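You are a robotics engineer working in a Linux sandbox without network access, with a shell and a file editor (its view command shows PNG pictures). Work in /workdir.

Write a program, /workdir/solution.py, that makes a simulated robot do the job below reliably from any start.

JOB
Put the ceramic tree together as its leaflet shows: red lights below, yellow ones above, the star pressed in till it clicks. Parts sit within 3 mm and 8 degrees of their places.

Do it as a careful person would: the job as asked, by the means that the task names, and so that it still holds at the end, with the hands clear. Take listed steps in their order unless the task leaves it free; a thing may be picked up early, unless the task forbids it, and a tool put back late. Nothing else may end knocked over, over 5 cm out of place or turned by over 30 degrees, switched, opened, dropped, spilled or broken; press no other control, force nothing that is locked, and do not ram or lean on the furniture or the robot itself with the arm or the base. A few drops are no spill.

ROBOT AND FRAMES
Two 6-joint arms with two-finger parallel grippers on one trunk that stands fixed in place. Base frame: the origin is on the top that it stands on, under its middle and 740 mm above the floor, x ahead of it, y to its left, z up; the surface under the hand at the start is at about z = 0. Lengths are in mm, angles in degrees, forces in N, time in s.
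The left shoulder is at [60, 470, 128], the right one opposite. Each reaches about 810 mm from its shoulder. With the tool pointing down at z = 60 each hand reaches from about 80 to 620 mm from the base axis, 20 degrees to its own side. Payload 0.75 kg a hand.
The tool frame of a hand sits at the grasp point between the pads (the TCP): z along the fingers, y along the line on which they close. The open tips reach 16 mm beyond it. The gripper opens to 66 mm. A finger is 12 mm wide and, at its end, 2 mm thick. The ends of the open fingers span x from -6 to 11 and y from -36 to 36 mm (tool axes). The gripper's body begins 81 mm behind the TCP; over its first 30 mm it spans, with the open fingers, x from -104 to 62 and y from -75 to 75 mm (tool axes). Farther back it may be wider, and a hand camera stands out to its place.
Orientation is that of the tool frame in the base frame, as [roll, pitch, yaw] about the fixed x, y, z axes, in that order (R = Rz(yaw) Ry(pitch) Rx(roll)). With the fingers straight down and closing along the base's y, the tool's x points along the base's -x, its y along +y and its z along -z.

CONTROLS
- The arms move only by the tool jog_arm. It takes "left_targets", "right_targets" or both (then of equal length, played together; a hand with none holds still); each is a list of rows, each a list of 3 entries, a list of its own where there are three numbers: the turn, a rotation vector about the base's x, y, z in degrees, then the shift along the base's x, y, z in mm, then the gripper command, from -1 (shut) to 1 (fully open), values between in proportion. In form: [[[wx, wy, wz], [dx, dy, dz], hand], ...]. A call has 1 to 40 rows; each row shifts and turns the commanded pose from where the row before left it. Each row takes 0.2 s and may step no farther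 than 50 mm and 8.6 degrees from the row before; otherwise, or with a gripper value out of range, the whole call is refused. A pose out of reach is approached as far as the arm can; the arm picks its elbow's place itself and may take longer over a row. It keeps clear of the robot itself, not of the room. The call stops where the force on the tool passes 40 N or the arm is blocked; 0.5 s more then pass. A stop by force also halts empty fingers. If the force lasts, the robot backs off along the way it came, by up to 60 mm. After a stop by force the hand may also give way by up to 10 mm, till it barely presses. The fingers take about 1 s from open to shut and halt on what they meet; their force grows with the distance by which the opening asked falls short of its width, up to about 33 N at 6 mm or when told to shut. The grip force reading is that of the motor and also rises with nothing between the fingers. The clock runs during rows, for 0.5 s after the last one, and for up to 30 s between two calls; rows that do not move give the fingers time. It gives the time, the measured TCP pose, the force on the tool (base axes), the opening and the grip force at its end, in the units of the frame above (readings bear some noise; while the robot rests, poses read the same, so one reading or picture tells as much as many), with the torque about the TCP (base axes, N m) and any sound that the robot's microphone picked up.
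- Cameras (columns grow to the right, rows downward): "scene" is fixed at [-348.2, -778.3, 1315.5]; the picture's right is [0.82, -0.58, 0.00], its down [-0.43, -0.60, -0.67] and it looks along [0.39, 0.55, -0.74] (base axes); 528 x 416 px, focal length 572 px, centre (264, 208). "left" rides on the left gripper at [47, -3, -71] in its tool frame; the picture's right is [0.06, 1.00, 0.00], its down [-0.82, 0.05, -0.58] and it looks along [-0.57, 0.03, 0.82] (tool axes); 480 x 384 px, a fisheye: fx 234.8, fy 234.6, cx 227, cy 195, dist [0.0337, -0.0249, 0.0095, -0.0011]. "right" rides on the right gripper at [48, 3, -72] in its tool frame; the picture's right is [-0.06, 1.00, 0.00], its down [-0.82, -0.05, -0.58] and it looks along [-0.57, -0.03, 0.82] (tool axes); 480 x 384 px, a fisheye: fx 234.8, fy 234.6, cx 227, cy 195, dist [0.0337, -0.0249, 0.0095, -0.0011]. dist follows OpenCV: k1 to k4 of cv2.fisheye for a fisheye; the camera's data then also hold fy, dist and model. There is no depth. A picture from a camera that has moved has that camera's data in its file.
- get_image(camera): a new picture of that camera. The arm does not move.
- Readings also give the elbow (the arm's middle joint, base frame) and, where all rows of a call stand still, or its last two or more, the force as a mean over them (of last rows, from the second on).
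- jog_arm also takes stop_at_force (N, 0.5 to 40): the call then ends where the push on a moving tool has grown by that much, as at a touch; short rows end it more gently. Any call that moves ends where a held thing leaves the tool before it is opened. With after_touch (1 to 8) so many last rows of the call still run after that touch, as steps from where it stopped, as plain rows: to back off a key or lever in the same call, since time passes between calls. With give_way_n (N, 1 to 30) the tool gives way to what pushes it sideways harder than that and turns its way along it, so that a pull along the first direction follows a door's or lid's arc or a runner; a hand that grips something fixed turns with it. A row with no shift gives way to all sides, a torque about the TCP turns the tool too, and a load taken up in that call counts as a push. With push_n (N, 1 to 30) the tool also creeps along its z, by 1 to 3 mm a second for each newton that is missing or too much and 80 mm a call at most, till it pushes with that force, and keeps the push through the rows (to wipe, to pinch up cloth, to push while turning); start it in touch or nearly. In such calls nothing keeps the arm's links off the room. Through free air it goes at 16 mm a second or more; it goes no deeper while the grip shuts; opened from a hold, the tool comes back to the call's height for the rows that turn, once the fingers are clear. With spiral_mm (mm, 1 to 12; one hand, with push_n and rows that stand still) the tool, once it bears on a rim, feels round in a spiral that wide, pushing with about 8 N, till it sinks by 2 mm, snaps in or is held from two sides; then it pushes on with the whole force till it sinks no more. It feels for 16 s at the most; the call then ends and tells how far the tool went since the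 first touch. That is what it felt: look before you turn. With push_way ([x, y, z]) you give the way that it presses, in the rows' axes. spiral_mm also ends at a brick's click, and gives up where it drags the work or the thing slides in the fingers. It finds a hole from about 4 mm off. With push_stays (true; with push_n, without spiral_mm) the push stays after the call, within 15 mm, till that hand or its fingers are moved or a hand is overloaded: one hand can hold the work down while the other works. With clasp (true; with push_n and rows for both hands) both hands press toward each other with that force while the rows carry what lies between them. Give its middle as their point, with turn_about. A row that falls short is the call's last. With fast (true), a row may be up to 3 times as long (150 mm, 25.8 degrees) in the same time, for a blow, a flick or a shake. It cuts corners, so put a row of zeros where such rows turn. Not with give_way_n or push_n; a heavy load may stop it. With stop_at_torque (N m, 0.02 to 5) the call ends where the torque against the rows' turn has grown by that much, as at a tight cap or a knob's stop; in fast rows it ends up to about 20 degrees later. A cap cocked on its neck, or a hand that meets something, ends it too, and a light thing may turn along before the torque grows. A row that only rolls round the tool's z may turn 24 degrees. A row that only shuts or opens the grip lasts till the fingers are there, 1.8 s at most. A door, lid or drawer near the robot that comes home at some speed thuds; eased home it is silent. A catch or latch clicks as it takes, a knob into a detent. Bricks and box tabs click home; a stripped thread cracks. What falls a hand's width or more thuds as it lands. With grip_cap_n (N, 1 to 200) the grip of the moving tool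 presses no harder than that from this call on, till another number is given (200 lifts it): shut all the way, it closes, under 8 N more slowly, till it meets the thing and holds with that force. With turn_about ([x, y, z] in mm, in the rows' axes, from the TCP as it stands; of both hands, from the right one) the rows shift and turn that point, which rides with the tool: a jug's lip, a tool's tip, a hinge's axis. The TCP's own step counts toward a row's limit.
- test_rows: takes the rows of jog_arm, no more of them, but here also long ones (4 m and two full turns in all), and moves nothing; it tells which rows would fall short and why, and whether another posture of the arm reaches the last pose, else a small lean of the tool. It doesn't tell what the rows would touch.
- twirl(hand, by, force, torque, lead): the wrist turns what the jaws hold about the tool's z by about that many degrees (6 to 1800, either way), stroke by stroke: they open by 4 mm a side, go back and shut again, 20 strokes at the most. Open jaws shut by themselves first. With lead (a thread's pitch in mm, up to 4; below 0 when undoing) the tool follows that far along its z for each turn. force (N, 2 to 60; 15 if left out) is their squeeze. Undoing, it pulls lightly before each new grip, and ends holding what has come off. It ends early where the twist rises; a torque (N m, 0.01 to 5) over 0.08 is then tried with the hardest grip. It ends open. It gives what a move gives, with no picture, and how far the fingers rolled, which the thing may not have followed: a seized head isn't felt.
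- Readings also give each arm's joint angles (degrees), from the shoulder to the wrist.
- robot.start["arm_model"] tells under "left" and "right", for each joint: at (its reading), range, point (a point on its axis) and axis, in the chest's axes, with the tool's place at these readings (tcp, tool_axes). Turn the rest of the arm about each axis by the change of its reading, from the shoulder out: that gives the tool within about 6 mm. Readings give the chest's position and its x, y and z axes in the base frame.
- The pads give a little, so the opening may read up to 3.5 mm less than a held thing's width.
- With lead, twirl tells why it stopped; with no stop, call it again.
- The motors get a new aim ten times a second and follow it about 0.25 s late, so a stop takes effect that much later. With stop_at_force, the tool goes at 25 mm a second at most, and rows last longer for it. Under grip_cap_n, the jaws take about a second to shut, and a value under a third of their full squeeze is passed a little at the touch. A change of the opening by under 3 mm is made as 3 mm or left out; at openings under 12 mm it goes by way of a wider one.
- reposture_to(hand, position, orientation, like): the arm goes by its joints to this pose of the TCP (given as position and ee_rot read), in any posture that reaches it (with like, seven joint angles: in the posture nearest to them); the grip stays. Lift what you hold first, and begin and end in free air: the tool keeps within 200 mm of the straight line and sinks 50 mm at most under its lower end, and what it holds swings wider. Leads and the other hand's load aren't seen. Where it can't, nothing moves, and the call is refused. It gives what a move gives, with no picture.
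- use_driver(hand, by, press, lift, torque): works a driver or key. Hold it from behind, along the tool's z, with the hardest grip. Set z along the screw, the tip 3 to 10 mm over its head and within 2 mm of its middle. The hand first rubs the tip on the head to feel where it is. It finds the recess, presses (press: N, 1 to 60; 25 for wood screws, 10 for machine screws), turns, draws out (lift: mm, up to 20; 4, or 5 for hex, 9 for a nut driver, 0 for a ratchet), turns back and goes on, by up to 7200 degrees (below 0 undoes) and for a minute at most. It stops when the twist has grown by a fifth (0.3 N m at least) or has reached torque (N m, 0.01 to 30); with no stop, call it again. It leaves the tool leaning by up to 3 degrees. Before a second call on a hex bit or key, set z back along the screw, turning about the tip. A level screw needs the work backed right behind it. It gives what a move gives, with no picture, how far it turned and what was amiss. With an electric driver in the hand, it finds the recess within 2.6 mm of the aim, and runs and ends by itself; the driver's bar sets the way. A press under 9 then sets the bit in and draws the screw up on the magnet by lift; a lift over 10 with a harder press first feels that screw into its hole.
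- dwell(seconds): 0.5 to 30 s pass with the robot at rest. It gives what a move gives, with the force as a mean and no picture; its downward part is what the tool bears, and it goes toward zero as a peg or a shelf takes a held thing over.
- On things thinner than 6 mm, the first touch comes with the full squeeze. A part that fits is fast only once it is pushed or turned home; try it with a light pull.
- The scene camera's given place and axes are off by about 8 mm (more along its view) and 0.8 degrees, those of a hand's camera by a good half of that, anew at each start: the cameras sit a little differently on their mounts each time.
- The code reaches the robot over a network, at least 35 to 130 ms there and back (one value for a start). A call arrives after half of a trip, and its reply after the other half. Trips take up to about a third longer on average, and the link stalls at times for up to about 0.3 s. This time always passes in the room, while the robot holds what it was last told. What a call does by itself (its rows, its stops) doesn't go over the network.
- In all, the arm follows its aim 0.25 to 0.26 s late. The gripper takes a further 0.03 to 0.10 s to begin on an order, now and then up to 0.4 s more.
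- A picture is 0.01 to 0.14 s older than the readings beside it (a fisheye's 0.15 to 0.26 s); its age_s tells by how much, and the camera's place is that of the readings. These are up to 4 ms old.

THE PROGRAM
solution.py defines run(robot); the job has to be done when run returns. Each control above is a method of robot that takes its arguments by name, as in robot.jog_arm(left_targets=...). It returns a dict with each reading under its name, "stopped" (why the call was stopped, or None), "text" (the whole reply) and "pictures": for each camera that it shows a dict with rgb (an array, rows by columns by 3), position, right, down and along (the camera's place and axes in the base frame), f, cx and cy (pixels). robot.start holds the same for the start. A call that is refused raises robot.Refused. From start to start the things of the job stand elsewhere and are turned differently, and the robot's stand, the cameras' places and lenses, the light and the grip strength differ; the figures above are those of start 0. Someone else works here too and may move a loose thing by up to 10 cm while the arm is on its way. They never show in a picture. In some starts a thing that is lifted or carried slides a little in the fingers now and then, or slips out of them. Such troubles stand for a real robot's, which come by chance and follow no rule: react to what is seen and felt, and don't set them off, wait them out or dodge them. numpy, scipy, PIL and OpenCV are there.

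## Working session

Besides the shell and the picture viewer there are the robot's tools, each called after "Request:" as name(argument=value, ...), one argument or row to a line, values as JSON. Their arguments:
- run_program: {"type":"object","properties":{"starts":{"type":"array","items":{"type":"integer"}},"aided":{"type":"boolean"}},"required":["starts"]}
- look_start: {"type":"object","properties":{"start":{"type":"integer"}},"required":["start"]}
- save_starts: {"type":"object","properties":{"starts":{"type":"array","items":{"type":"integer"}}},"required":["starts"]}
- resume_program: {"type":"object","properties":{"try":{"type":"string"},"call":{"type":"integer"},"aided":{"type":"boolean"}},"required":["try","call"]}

Start 0 reads:
clock: 0.0
left_position: [364.8, 201.2, 220.3]
left_ee_rot: [179.5, -0.8, 179.8]
left_wrist_force: [0.4, 0.2, 0.6]
left_moment: [-0.03, 0.0, -0.03]
left_opening: 66.1
left_finger_force: 0.1
left_joint angles: [41.3, 9.8, 0.0, 78.9, 0.2, 92.2, 41.1]
left_elbow: [141.9, 396.9, 413.1]
right_position: [339.6, -94.8, 218.9]
right_ee_rot: [-179.2, -0.6, -179.7]
right_wrist_force: [0.0, -1.3, 0.2]
right_moment: [-0.02, 0.01, -0.01]
right_opening: 66.1
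right_finger_force: 0.1
right_joint angles: [53.3, 23.4, 0.0, 59.2, 0.0, 98.5, 53.0]
right_elbow: [164.0, -331.2, 380.0]
chest position: [-0.1, -0.2, 127.6]
chest axes: [[1.0, 0.0004, 0.0], [-0.0004, 1.0, 0.0], [0.0, 0.0, 1.0]]
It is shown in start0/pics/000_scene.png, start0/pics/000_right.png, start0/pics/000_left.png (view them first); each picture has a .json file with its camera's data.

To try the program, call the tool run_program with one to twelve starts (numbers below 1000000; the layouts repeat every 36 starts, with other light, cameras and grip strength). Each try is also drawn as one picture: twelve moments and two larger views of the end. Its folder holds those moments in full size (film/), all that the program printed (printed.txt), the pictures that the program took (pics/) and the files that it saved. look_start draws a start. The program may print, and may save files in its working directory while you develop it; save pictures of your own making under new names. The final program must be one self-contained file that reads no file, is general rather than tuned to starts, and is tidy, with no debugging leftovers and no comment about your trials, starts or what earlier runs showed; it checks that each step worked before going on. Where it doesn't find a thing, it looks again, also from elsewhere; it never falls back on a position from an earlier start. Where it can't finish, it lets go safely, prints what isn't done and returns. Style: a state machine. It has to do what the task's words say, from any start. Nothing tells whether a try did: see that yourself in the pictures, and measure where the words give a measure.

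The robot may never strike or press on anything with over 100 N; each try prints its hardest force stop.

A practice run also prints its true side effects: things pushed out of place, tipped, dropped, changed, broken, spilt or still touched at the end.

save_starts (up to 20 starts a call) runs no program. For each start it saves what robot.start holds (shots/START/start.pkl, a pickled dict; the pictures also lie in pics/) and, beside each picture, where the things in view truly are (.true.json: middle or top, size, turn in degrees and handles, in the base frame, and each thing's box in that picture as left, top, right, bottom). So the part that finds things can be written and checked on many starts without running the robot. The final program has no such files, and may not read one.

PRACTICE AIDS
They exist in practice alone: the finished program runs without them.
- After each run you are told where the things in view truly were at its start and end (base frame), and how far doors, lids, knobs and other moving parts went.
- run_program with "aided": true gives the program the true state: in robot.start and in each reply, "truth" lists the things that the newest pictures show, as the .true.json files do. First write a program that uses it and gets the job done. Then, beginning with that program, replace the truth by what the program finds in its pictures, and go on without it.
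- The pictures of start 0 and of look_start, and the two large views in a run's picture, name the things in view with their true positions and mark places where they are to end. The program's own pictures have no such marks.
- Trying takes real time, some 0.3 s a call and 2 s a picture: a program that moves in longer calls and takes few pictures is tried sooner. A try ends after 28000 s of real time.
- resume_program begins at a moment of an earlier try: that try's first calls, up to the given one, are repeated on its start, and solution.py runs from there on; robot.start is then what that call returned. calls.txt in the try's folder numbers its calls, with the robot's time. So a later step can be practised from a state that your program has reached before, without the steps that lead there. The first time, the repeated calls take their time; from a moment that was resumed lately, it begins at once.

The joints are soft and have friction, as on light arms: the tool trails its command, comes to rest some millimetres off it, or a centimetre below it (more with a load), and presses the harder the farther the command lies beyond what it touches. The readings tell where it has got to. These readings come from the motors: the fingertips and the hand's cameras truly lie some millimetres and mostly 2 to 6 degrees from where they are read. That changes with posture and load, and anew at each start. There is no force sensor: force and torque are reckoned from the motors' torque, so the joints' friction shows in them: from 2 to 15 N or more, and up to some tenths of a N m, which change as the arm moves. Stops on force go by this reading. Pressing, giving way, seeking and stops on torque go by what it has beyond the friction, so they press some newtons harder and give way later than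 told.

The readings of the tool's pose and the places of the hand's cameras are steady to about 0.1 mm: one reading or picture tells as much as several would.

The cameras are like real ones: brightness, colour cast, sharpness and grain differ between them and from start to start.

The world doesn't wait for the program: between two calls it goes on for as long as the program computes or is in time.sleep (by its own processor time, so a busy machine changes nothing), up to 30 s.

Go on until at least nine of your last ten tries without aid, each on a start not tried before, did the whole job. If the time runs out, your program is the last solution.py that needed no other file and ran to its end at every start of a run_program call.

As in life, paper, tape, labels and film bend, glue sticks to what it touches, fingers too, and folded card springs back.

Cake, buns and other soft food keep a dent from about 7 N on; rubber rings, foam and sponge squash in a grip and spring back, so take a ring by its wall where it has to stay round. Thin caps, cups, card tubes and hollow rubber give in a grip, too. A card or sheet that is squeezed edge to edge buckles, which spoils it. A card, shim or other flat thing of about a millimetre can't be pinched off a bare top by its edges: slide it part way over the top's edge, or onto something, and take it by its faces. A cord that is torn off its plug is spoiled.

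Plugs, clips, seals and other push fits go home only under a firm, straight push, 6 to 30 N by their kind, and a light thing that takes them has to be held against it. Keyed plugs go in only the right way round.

```bash
cd /workdir; ls -laR . | head -50; cat start0/pics/*.json; nproc; python3 -V
```

```text
.:
total 16
drwxr-xr-x  4 agent agent 4096 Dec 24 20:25 .
drwxr-xr-x 22 root  root  4096 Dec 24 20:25 ..
drwxr-xr-x  2 agent agent 4096 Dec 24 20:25 pics
drwxr-xr-x  3 agent agent 4096 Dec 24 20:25 start0

./pics:
total 8
drwxr-xr-x 2 agent agent 4096 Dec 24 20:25 .
drwxr-xr-x 4 agent agent 4096 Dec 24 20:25 ..

./start0:
total 12
drwxr-xr-x 3 agent agent 4096 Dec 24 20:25 .
drwxr-xr-x 4 agent agent 4096 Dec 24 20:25 ..
drwxr-xr-x 2 agent agent 4096 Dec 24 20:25 pics

./start0/pics:
total 860
drwxr-xr-x 2 agent agent   4096 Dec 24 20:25 .
drwxr-xr-x 3 agent agent   4096 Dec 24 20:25 ..
-rw-r--r-- 1 agent agent    272 Jan  1  1970 000_left.json
-rw-r--r-- 1 agent agent 247708 Jan  1  1970 000_left.png
-rw-r--r-- 1 agent agent    274 Jan  1  1970 000_right.json
-rw-r--r-- 1 agent agent 267832 Jan  1  1970 000_right.png
-rw-r--r-- 1 agent agent    198 Jan  1  1970 000_scene.json
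-rw-r--r-- 1 agent agent 336297 Jan  1  1970 000_scene.png
{"position": [318.6, 197.7, 292.7], "right": [-0.0551, 0.9984, 0.0099], "down": [0.8239, 0.0399, 0.5654], "along": [0.5641, 0.0394, -0.8247], "f": 234.8, "cx": 227.0, "cy": 195.0, "fy": 234.6, "dist": [0.0337, -0.0249, 0.0095, -0.0011], "model": "fisheye", "age_s": 0.246}{"position": [293.8, -92.6, 291.4], "right": [0.0552, 0.9984, -0.0136], "down": [0.8221, -0.0377, 0.5682], "along": [0.5666, -0.0426, -0.8228], "f": 234.8, "cx": 227.0, "cy": 195.0, "fy": 234.6, "dist": [0.0337, -0.0249, 0.0095, -0.0011], "model": "fisheye", "age_s": 0.193}{"position": [-348.2, -778.3, 1315.5], "right": [0.8152, -0.5792, 0.0], "down": [-0.4296, -0.6046, -0.6708], "along": [0.3885, 0.5468, -0.7417], "f": 571.5, "cx": 264.0, "cy": 208.0, "age_s": 0.112}2
Python 3.13.15
```

View /workdir/start0/pics/000_scene.png

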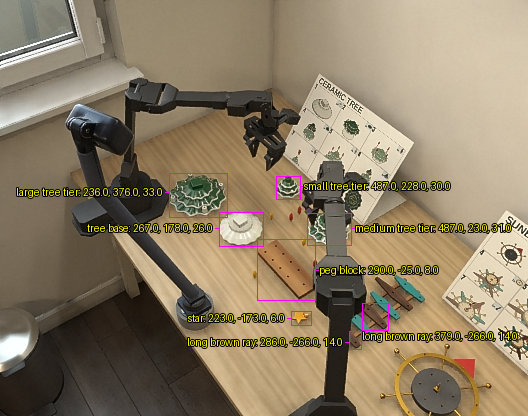

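View /workdir/start0/pics/000_right.png

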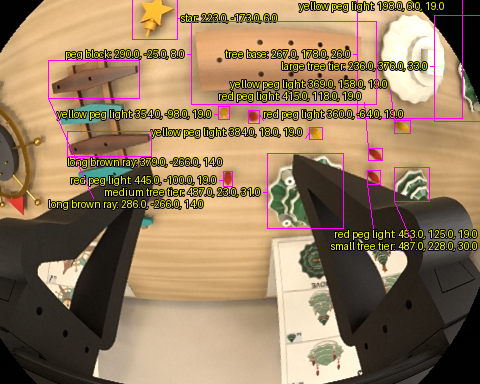

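View /workdir/start0/pics/000_left.png

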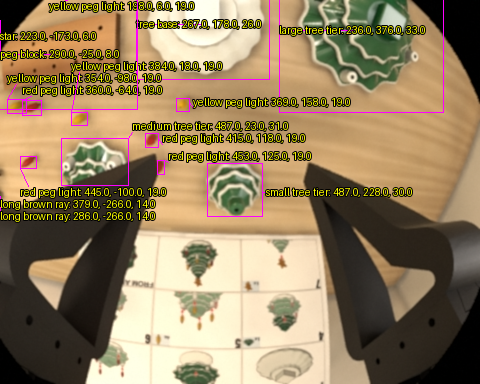

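Request:
save_starts(
  starts=[0,1,2,3,4,5,6,7,8,9,10,11,12,13,14,15,16,17,18,19],
)

```text
shots/0: start.pkl, pics/000_scene.true.json, pics/000_right.true.json, pics/000_left.true.json
shots/1: start.pkl, pics/000_scene.true.json, pics/000_right.true.json, pics/000_left.true.json
shots/2: start.pkl, pics/000_scene.true.json, pics/000_right.true.json, pics/000_left.true.json
shots/3: start.pkl, pics/000_scene.true.json, pics/000_right.true.json, pics/000_left.true.json
shots/4: start.pkl, pics/000_scene.true.json, pics/000_right.true.json, pics/000_left.true.json
shots/5: start.pkl, pics/000_scene.true.json, pics/000_right.true.json, pics/000_left.true.json
shots/6: start.pkl, pics/000_scene.true.json, pics/000_right.true.json, pics/000_left.true.json
shots/7: start.pkl, pics/000_scene.true.json, pics/000_right.true.json, pics/000_left.true.json
shots/8: start.pkl, pics/000_scene.true.json, pics/000_right.true.json, pics/000_left.true.json
shots/9: start.pkl, pics/000_scene.true.json, pics/000_right.true.json, pics/000_left.true.json
shots/10: start.pkl, pics/000_scene.true.json, pics/000_right.true.json, pics/000_left.true.json
shots/11: start.pkl, pics/000_scene.true.json, pics/000_right.true.json, pics/000_left.true.json
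shots/12: start.pkl, pics/000_scene.true.json, pics/000_right.true.json, pics/000_left.true.json
shots/13: start.pkl, pics/000_scene.true.json, pics/000_right.true.json, pics/000_left.true.json
shots/14: start.pkl, pics/000_scene.true.json, pics/000_right.true.json, pics/000_left.true.json
shots/15: start.pkl, pics/000_scene.true.json, pics/000_right.true.json, pics/000_left.true.json
shots/16: start.pkl, pics/000_scene.true.json, pics/000_right.true.json, pics/000_left.true.json
shots/17: start.pkl, pics/000_scene.true.json, pics/000_right.true.json, pics/000_left.true.json
shots/18: start.pkl, pics/000_scene.true.json, pics/000_right.true.json, pics/000_left.true.json
shots/19: start.pkl, pics/000_scene.true.json, pics/000_right.true.json, pics/000_left.true.json
```

Request:
look_start(
  start=1,
)

```text
clock: 0.0
left_position: [317.5, 271.7, 272.9]
left_ee_rot: [179.6, -0.6, 179.9]
left_wrist_force: [-0.5, -0.3, -0.4]
left_moment: [-0.01, -0.01, 0.03]
left_opening: 66.0
left_finger_force: 0.0
left_joint angles: [37.6, -5.5, 0.0, 87.8, 0.1, 98.5, 37.4]
left_elbow: [83.8, 451.1, 431.9]
right_position: [350.0, -44.3, 219.2]
right_ee_rot: [-179.3, -0.6, -179.8]
right_wrist_force: [-0.2, 0.2, 0.4]
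right_moment: [-0.02, 0.03, 0.0]
right_opening: 66.0
right_finger_force: 0.1
right_joint angles: [55.7, 38.5, 0.0, 33.5, 0.2, 109.0, 55.5]
right_elbow: [191.0, -277.0, 326.0]
chest position: [0.0, 0.1, 127.7]
chest axes: [[1.0, 0.0, 0.0], [0.0, 1.0, 0.0], [0.0, 0.0, 1.0]]
pictures: runs/002_start1/pics/000_scene.png, runs/002_start1/pics/000_right.png, runs/002_start1/pics/000_left.png
```

```bash
cd /workdir; ls -R shots/0; cat shots/0/pics/000_scene.true.json; echo; cat shots/0/pics/000_left.true.json; echo; python3 -c "
import pickle
d=pickle.load(open('shots/0/start.pkl','rb'))
for k,v in d.items():
    if k=='pictures':
        for c,p in v.items(): print(c,{a:(b if a!='rgb' else b.shape) for a,b in p.items()})
    else: print(k,v)
"
```

```text
shots/0:
pics
start.pkl

shots/0/pics:
000_left.json
000_left.png
000_left.true.json
000_right.json
000_right.png
000_right.true.json
000_scene.json
000_scene.png
000_scene.true.json
{"time_s": 0.0, "things": [{"name": "tree base", "centre": [267.0, 178.0, 26.0], "size": [131.0, 131.0, 51.0], "yaw": -175.0, "tilt": 0, "foot_top_z": [0.0, 51.0], "box": [219, 212, 263, 246]}, {"name": "large tree tier", "centre": [236.0, 376.0, 33.0], "size": [178.0, 178.0, 65.0], "yaw": 165.0, "tilt": 0, "foot_top_z": [0.0, 65.0], "box": [169, 173, 227, 217]}, {"name": "red peg light", "centre": [445.0, -100.0, 19.0], "size": [12.0, 12.0, 38.0], "yaw": -40.0, "tilt": 0, "foot_top_z": [0.0, 38.0]}, {"name": "red peg light", "centre": [415.0, 118.0, 19.0], "size": [12.0, 12.0, 38.0], "yaw": 44.0, "tilt": 0, "foot_top_z": [0.0, 38.0]}, {"name": "red peg light", "centre": [453.0, 125.0, 19.0], "size": [12.0, 12.0, 38.0], "yaw": -145.0, "tilt": 0, "foot_top_z": [0.0, 38.0]}, {"name": "red peg light", "centre": [360.0, -64.0, 19.0], "size": [12.0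, 12.0, 38.0], "yaw": 163.0, "tilt": 0, "foot_top_z": [0.0, 38.0]}, {"name": "medium tree tier", "centre": [487.0, 23.0, 31.0], "size": [126.0, 126.0, 61.0], "yaw": -89.0, "tilt": 0, "foot_top_z": [0.0, 61.0], "box": [307, 213, 351, 245]}, {"name": "yellow peg light", "centre": [198.0, 6.0, 19.0], "size": [12.0, 12.0, 38.0], "yaw": 15.0, "tilt": 0, "foot_top_z": [0.0, 38.0]}, {"name": "yellow peg light", "centre": [369.0, 158.0, 19.0], "size": [12.0, 12.0, 38.0], "yaw": 91.0, "tilt": 0, "foot_top_z": [0.0, 38.0]}, {"name": "yellow peg light", "centre": [354.0, -98.0, 19.0], "size": [12.0, 12.0, 38.0], "yaw": -176.0, "tilt": 0, "foot_top_z": [0.0, 38.0]}, {"name": "yellow peg light", "centre": [384.0, 18.0, 19.0], "size": [12.0, 12.0, 38.0], "yaw": 27.0, "tilt": 0, "foot_top_z": [0.0, 38.0]}, {"name": "small tree tier", "centre": [487.0, 228.0, 30.0], "size": [74.0, 74.0, 60.0], "yaw": 27.0, "tilt": 0, "foot_top_z": [0.0, 60.0], "box": [276, 176, 300, 199]}, {"name": "star", "centre": [223.0, -173.0, 6.0], "size": [44.0, 14.0, 57.0], "yaw": -113.0, "tilt": 94, "foot_top_z": [-3.0, 15.0], "box": [291, 311, 311, 325]}, {"name": "peg block", "centre": [290.0, -25.0, 8.0], "size": [200.0, 72.0, 16.0], "yaw": -90.0, "tilt": 0, "foot_top_z": [0.0, 16.0], "box": [257, 239, 315, 300]}, {"name": "long brown ray", "centre": [379.0, -266.0, 14.0], "size": [132.0, 27.0, 8.0], "yaw": 90.0, "tilt": 0, "foot_top_z": [10.0, 18.0], "box": [362, 303, 388, 330]}, {"name": "long brown ray", "centre": [286.0, -266.0, 14.0], "size": [132.0, 27.0, 8.0], "yaw": 88.0, "tilt": 0, "foot_top_z": [10.0, 18.0], "box": [349, 331, 361, 349]}]}
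{"time_s": 0.0, "things": [{"name": "tree base", "centre": [267.0, 178.0, 26.0], "size": [131.0, 131.0, 51.0], "yaw": -175.0, "tilt": 0, "foot_top_z": [0.0, 51.0], "box": [136, -33, 269, 79]}, {"name": "large tree tier", "centre": [236.0, 376.0, 33.0], "size": [178.0, 178.0, 65.0], "yaw": 165.0, "tilt": 0, "foot_top_z": [0.0, 65.0], "box": [279, -57, 443, 112]}, {"name": "red peg light", "centre": [445.0, -100.0, 19.0], "size": [12.0, 12.0, 38.0], "yaw": -40.0, "tilt": 0, "foot_top_z": [0.0, 38.0], "box": [20, 156, 36, 168]}, {"name": "red peg light", "centre": [415.0, 118.0, 19.0], "size": [12.0, 12.0, 38.0], "yaw": 44.0, "tilt": 0, "foot_top_z": [0.0, 38.0], "box": [145, 133, 158, 147]}, {"name": "red peg light", "centre": [453.0, 125.0, 19.0], "size": [12.0, 12.0, 38.0], "yaw": -145.0, "tilt": 0, "foot_top_z": [0.0, 38.0], "box": [157, 160, 164, 174]}, {"name": "red peg light", "centre": [360.0, -64.0, 19.0], "size": [12.0, 12.0, 38.0], "yaw": 163.0, "tilt": 0, "foot_top_z": [0.0, 38.0], "box": [22, 100, 41, 115]}, {"name": "medium tree tier", "centre": [487.0, 23.0, 31.0], "size": [126.0, 126.0, 61.0], "yaw": -89.0, "tilt": 0, "foot_top_z": [0.0, 61.0], "box": [61, 138, 128, 185]}, {"name": "yellow peg light", "centre": [198.0, 6.0, 19.0], "size": [12.0, 12.0, 38.0], "yaw": 15.0, "tilt": 0, "foot_top_z": [0.0, 38.0], "box": [49, -33, 85, -4]}, {"name": "yellow peg light", "centre": [369.0, 158.0, 19.0], "size": [12.0, 12.0, 38.0], "yaw": 91.0, "tilt": 0, "foot_top_z": [0.0, 38.0], "box": [176, 98, 189, 111]}, {"name": "yellow peg light", "centre": [354.0, -98.0, 19.0], "size": [12.0, 12.0, 38.0], "yaw": -176.0, "tilt": 0, "foot_top_z": [0.0, 38.0], "box": [7, 99, 26, 113]}, {"name": "yellow peg light", "centre": [384.0, 18.0, 19.0], "size": [12.0, 12.0, 38.0], "yaw":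 27.0, "tilt": 0, "foot_top_z": [0.0, 38.0], "box": [71, 112, 87, 125]}, {"name": "small tree tier", "centre": [487.0, 228.0, 30.0], "size": [74.0, 74.0, 60.0], "yaw": 27.0, "tilt": 0, "foot_top_z": [0.0, 60.0], "box": [207, 163, 262, 216]}, {"name": "star", "centre": [223.0, -173.0, 6.0], "size": [44.0, 14.0, 57.0], "yaw": -113.0, "tilt": 94, "foot_top_z": [-3.0, 15.0], "box": [-19, 20, 0, 52]}, {"name": "peg block", "centre": [290.0, -25.0, 8.0], "size": [200.0, 72.0, 16.0], "yaw": -90.0, "tilt": 0, "foot_top_z": [0.0, 16.0], "box": [-19, -5, 137, 109]}, {"name": "long brown ray", "centre": [379.0, -266.0, 14.0], "size": [132.0, 27.0, 8.0], "yaw": 90.0, "tilt": 0, "foot_top_z": [10.0, 18.0], "box": [-41, 115, -10, 142]}, {"name": "long brown ray", "centre": [286.0, -266.0, 14.0], "size": [132.0, 27.0, 8.0], "yaw": 88.0, "tilt": 0, "foot_top_z": [10.0, 18.0], "box": [-29, 69, -19, 83]}]}
stopped None
text clock: 0.0
left_position: [364.8, 201.2, 220.3]
left_ee_rot: [179.5, -0.8, 179.8]
left_wrist_force: [0.4, 0.2, 0.6]
left_moment: [-0.03, 0.0, -0.03]
left_opening: 66.1
left_finger_force: 0.1
left_joint angles: [41.3, 9.8, 0.0, 78.9, 0.2, 92.2, 41.1]
left_elbow: [141.9, 396.9, 413.1]
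right_position: [339.6, -94.8, 218.9]
right_ee_rot: [-179.2, -0.6, -179.7]
right_wrist_force: [0.0, -1.3, 0.2]
right_moment: [-0.02, 0.01, -0.01]
right_opening: 66.1
right_finger_force: 0.1
right_joint angles: [53.3, 23.4, 0.0, 59.2, 0.0, 98.5, 53.0]
right_elbow: [164.0, -331.2, 380.0]
chest position: [-0.1, -0.2, 127.6]
chest axes: [[1.0, 0.0004, 0.0], [-0.0004, 1.0, 0.0], [0.0, 0.0, 1.0]]
clock 0.0
left_position [364.8, 201.2, 220.3]
left_ee_rot [179.5, -0.8, 179.8]
left_wrist_force [0.4, 0.2, 0.6]
left_moment [-0.03, 0.0, -0.03]
left_opening 66.1
left_finger_force 0.1
left_joint angles [41.3, 9.8, 0.0, 78.9, 0.2, 92.2, 41.1]
left_elbow [141.9, 396.9, 413.1]
right_position [339.6, -94.8, 218.9]
right_ee_rot [-179.2, -0.6, -179.7]
right_wrist_force [0.0, -1.3, 0.2]
right_moment [-0.02, 0.01, -0.01]
right_opening 66.1
right_finger_force 0.1
right_joint angles [53.3, 23.4, 0.0, 59.2, 0.0, 98.5, 53.0]
right_elbow [164.0, -331.2, 380.0]
chest position [-0.1, -0.2, 127.6]
chest axes [[1.0, 0.0004, 0.0], [-0.0004, 1.0, 0.0], [0.0, 0.0, 1.0]]
scene {'position': array([-348.2, -778.3, 1315.5]), 'right': array([ 0.8152, -0.5792,  0.    ]), 'down': array([-0.4296, -0.6046, -0.6708]), 'along': array([ 0.3885,  0.5468, -0.7417]), 'f': 571.5, 'cx': 264.0, 'cy': 208.0, 'age_s': 0.112, 'rgb': (416, 528, 3)}
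right {'position': array([293.8, -92.6, 291.4]), 'right': array([ 0.0552,  0.9984, -0.0136]), 'down': array([ 0.8221, -0.0377,  0.5682]), 'along': array([ 0.5666, -0.0426, -0.8228]), 'f': 234.8, 'cx': 227.0, 'cy': 195.0, 'fy': 234.6, 'dist': array([ 0.0337, -0.0249,  0.0095, -0.0011]), 'model': 'fisheye', 'age_s': 0.193, 'rgb': (384, 480, 3)}
left {'position': array([318.6, 197.7, 292.7]), 'right': array([-0.0551,  0.9984,  0.0099]), 'down': array([0.8239, 0.0399, 0.5654]), 'along': array([ 0.5641,  0.0394, -0.8247]), 'f': 234.8, 'cx': 227.0, 'cy': 195.0, 'fy': 234.6, 'dist': array([ 0.0337, -0.0249,  0.0095, -0.0011]), 'model': 'fisheye', 'age_s': 0.246, 'rgb': (384, 480, 3)}
arm_model {'left': {'at': [41.34, 9.85, 0.0, 78.9, 0.16, 92.2, 41.06], 'range': [[-175.0, 175.0], [-104.0, 70.0], [0.0, 0.0], [2.0, 178.0], [-175.0, 175.0], [-105.0, 126.0], [-175.0, 175.0]], 'point': [[60.0, 470.0, -48.0], [60.0, 470.0, 0.0], [60.0, 470.0, 0.0], [142.6, 397.4, 285.4], [292.7, 265.3, 289.8], [367.8, 199.3, 292.0], [366.3, 200.2, 187.3]], 'axis': [[0.0, 0.0, -1.0], [0.6605, 0.7508, 0.0], [0.0, 0.0, 0.0], [0.6605, 0.7508, 0.0], [-0.7506, 0.6604, -0.0219], [0.6606, 0.7508, -0.0028], [0.0143, -0.0089, 0.9999]], 'slides': [False, False, False, False, False, False, False], 'tcp': [365.0, 201.0, 92.3], 'tool_axes': [[-0.9999, 0.0042, 0.0135], [0.0043, 1.0, 0.0088], [-0.0135, 0.0089, -0.9999]]}, 'right': {'at': [53.29, 23.37, 0.0, 59.17, 0.03, 98.46, 52.96], 'range': [[-175.0, 175.0], [-104.0, 70.0], [0.0, 0.0], [2.0, 178.0], [-175.0, 175.0], [-105.0, 126.0], [-175.0, 175.0]], 'point': [[60.0, -470.0, -48.0], [60.0, -470.0, 0.0], [60.0, -470.0, 0.0], [163.8, -330.8, 251.8], [282.4, -171.8, 277.7], [341.6, -92.3, 290.7], [340.5, -93.7, 186.0]], 'axis': [[0.0, 0.0, 1.0], [-0.8017, 0.5978, 0.0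], [0.0, 0.0, 0.0], [-0.8017, 0.5978, 0.0], [0.5927, 0.7949, 0.1297], [-0.8017, 0.5977, 0.0005], [-0.0109, -0.0138, -0.9998]], 'slides': [False, False, False, False, False, False, False], 'tcp': [339.5, -95.0, 91.0], 'tool_axes': [[-0.9999, -0.005, 0.0102], [-0.0051, 0.9999, -0.0137], [-0.0101, -0.0138, -0.9999]]}}
```

View /workdir/runs/002_start1/pics/000_scene.png

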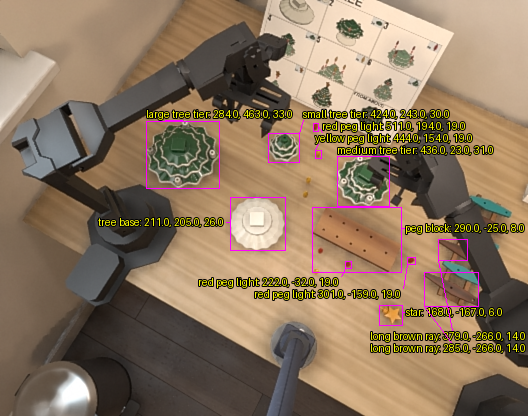

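Request:
save_starts(
  starts=[20,21,22,23,24,25,26,27,28,29,30,31,32,33,34,35],
)

```text
shots/20: start.pkl, pics/000_scene.true.json, pics/000_right.true.json, pics/000_left.true.json
shots/21: start.pkl, pics/000_scene.true.json, pics/000_right.true.json, pics/000_left.true.json
shots/22: start.pkl, pics/000_scene.true.json, pics/000_right.true.json, pics/000_left.true.json
shots/23: start.pkl, pics/000_scene.true.json, pics/000_right.true.json, pics/000_left.true.json
shots/24: start.pkl, pics/000_scene.true.json, pics/000_right.true.json, pics/000_left.true.json
shots/25: start.pkl, pics/000_scene.true.json, pics/000_right.true.json, pics/000_left.true.json
shots/26: start.pkl, pics/000_scene.true.json, pics/000_right.true.json, pics/000_left.true.json
shots/27: start.pkl, pics/000_scene.true.json, pics/000_right.true.json, pics/000_left.true.json
shots/28: start.pkl, pics/000_scene.true.json, pics/000_right.true.json, pics/000_left.true.json
shots/29: start.pkl, pics/000_scene.true.json, pics/000_right.true.json, pics/000_left.true.json
shots/30: start.pkl, pics/000_scene.true.json, pics/000_right.true.json, pics/000_left.true.json
shots/31: start.pkl, pics/000_scene.true.json, pics/000_right.true.json, pics/000_left.true.json
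shots/32: start.pkl, pics/000_scene.true.json, pics/000_right.true.json, pics/000_left.true.json
shots/33: start.pkl, pics/000_scene.true.json, pics/000_right.true.json, pics/000_left.true.json
shots/34: start.pkl, pics/000_scene.true.json, pics/000_right.true.json, pics/000_left.true.json
shots/35: start.pkl, pics/000_scene.true.json, pics/000_right.true.json, pics/000_left.true.json
```

```bash
cd /workdir; mkdir -p tmp; cat > tools_view.py <<'E'
import sys,cv2,numpy as np
def up(path,out,s=3,crop=None):
    im=cv2.imread(path)
    if crop: im=im[crop[1]:crop[3],crop[0]:crop[2]]
    cv2.imwrite(out,cv2.resize(im,None,fx=s,fy=s,interpolation=cv2.INTER_CUBIC))
if __name__=='__main__':
    up(sys.argv[1],sys.argv[2],float(sys.argv[3]),[int(a) for a in sys.argv[4:8]] or None)
E
python3 tools_view.py shots/1/pics/000_scene.png tmp/a.png 3
python3 tools_view.py shots/0/pics/000_left.png tmp/b.png 3
python3 tools_view.py shots/0/pics/000_right.png tmp/c.png 3
```

```text
(no output)
```

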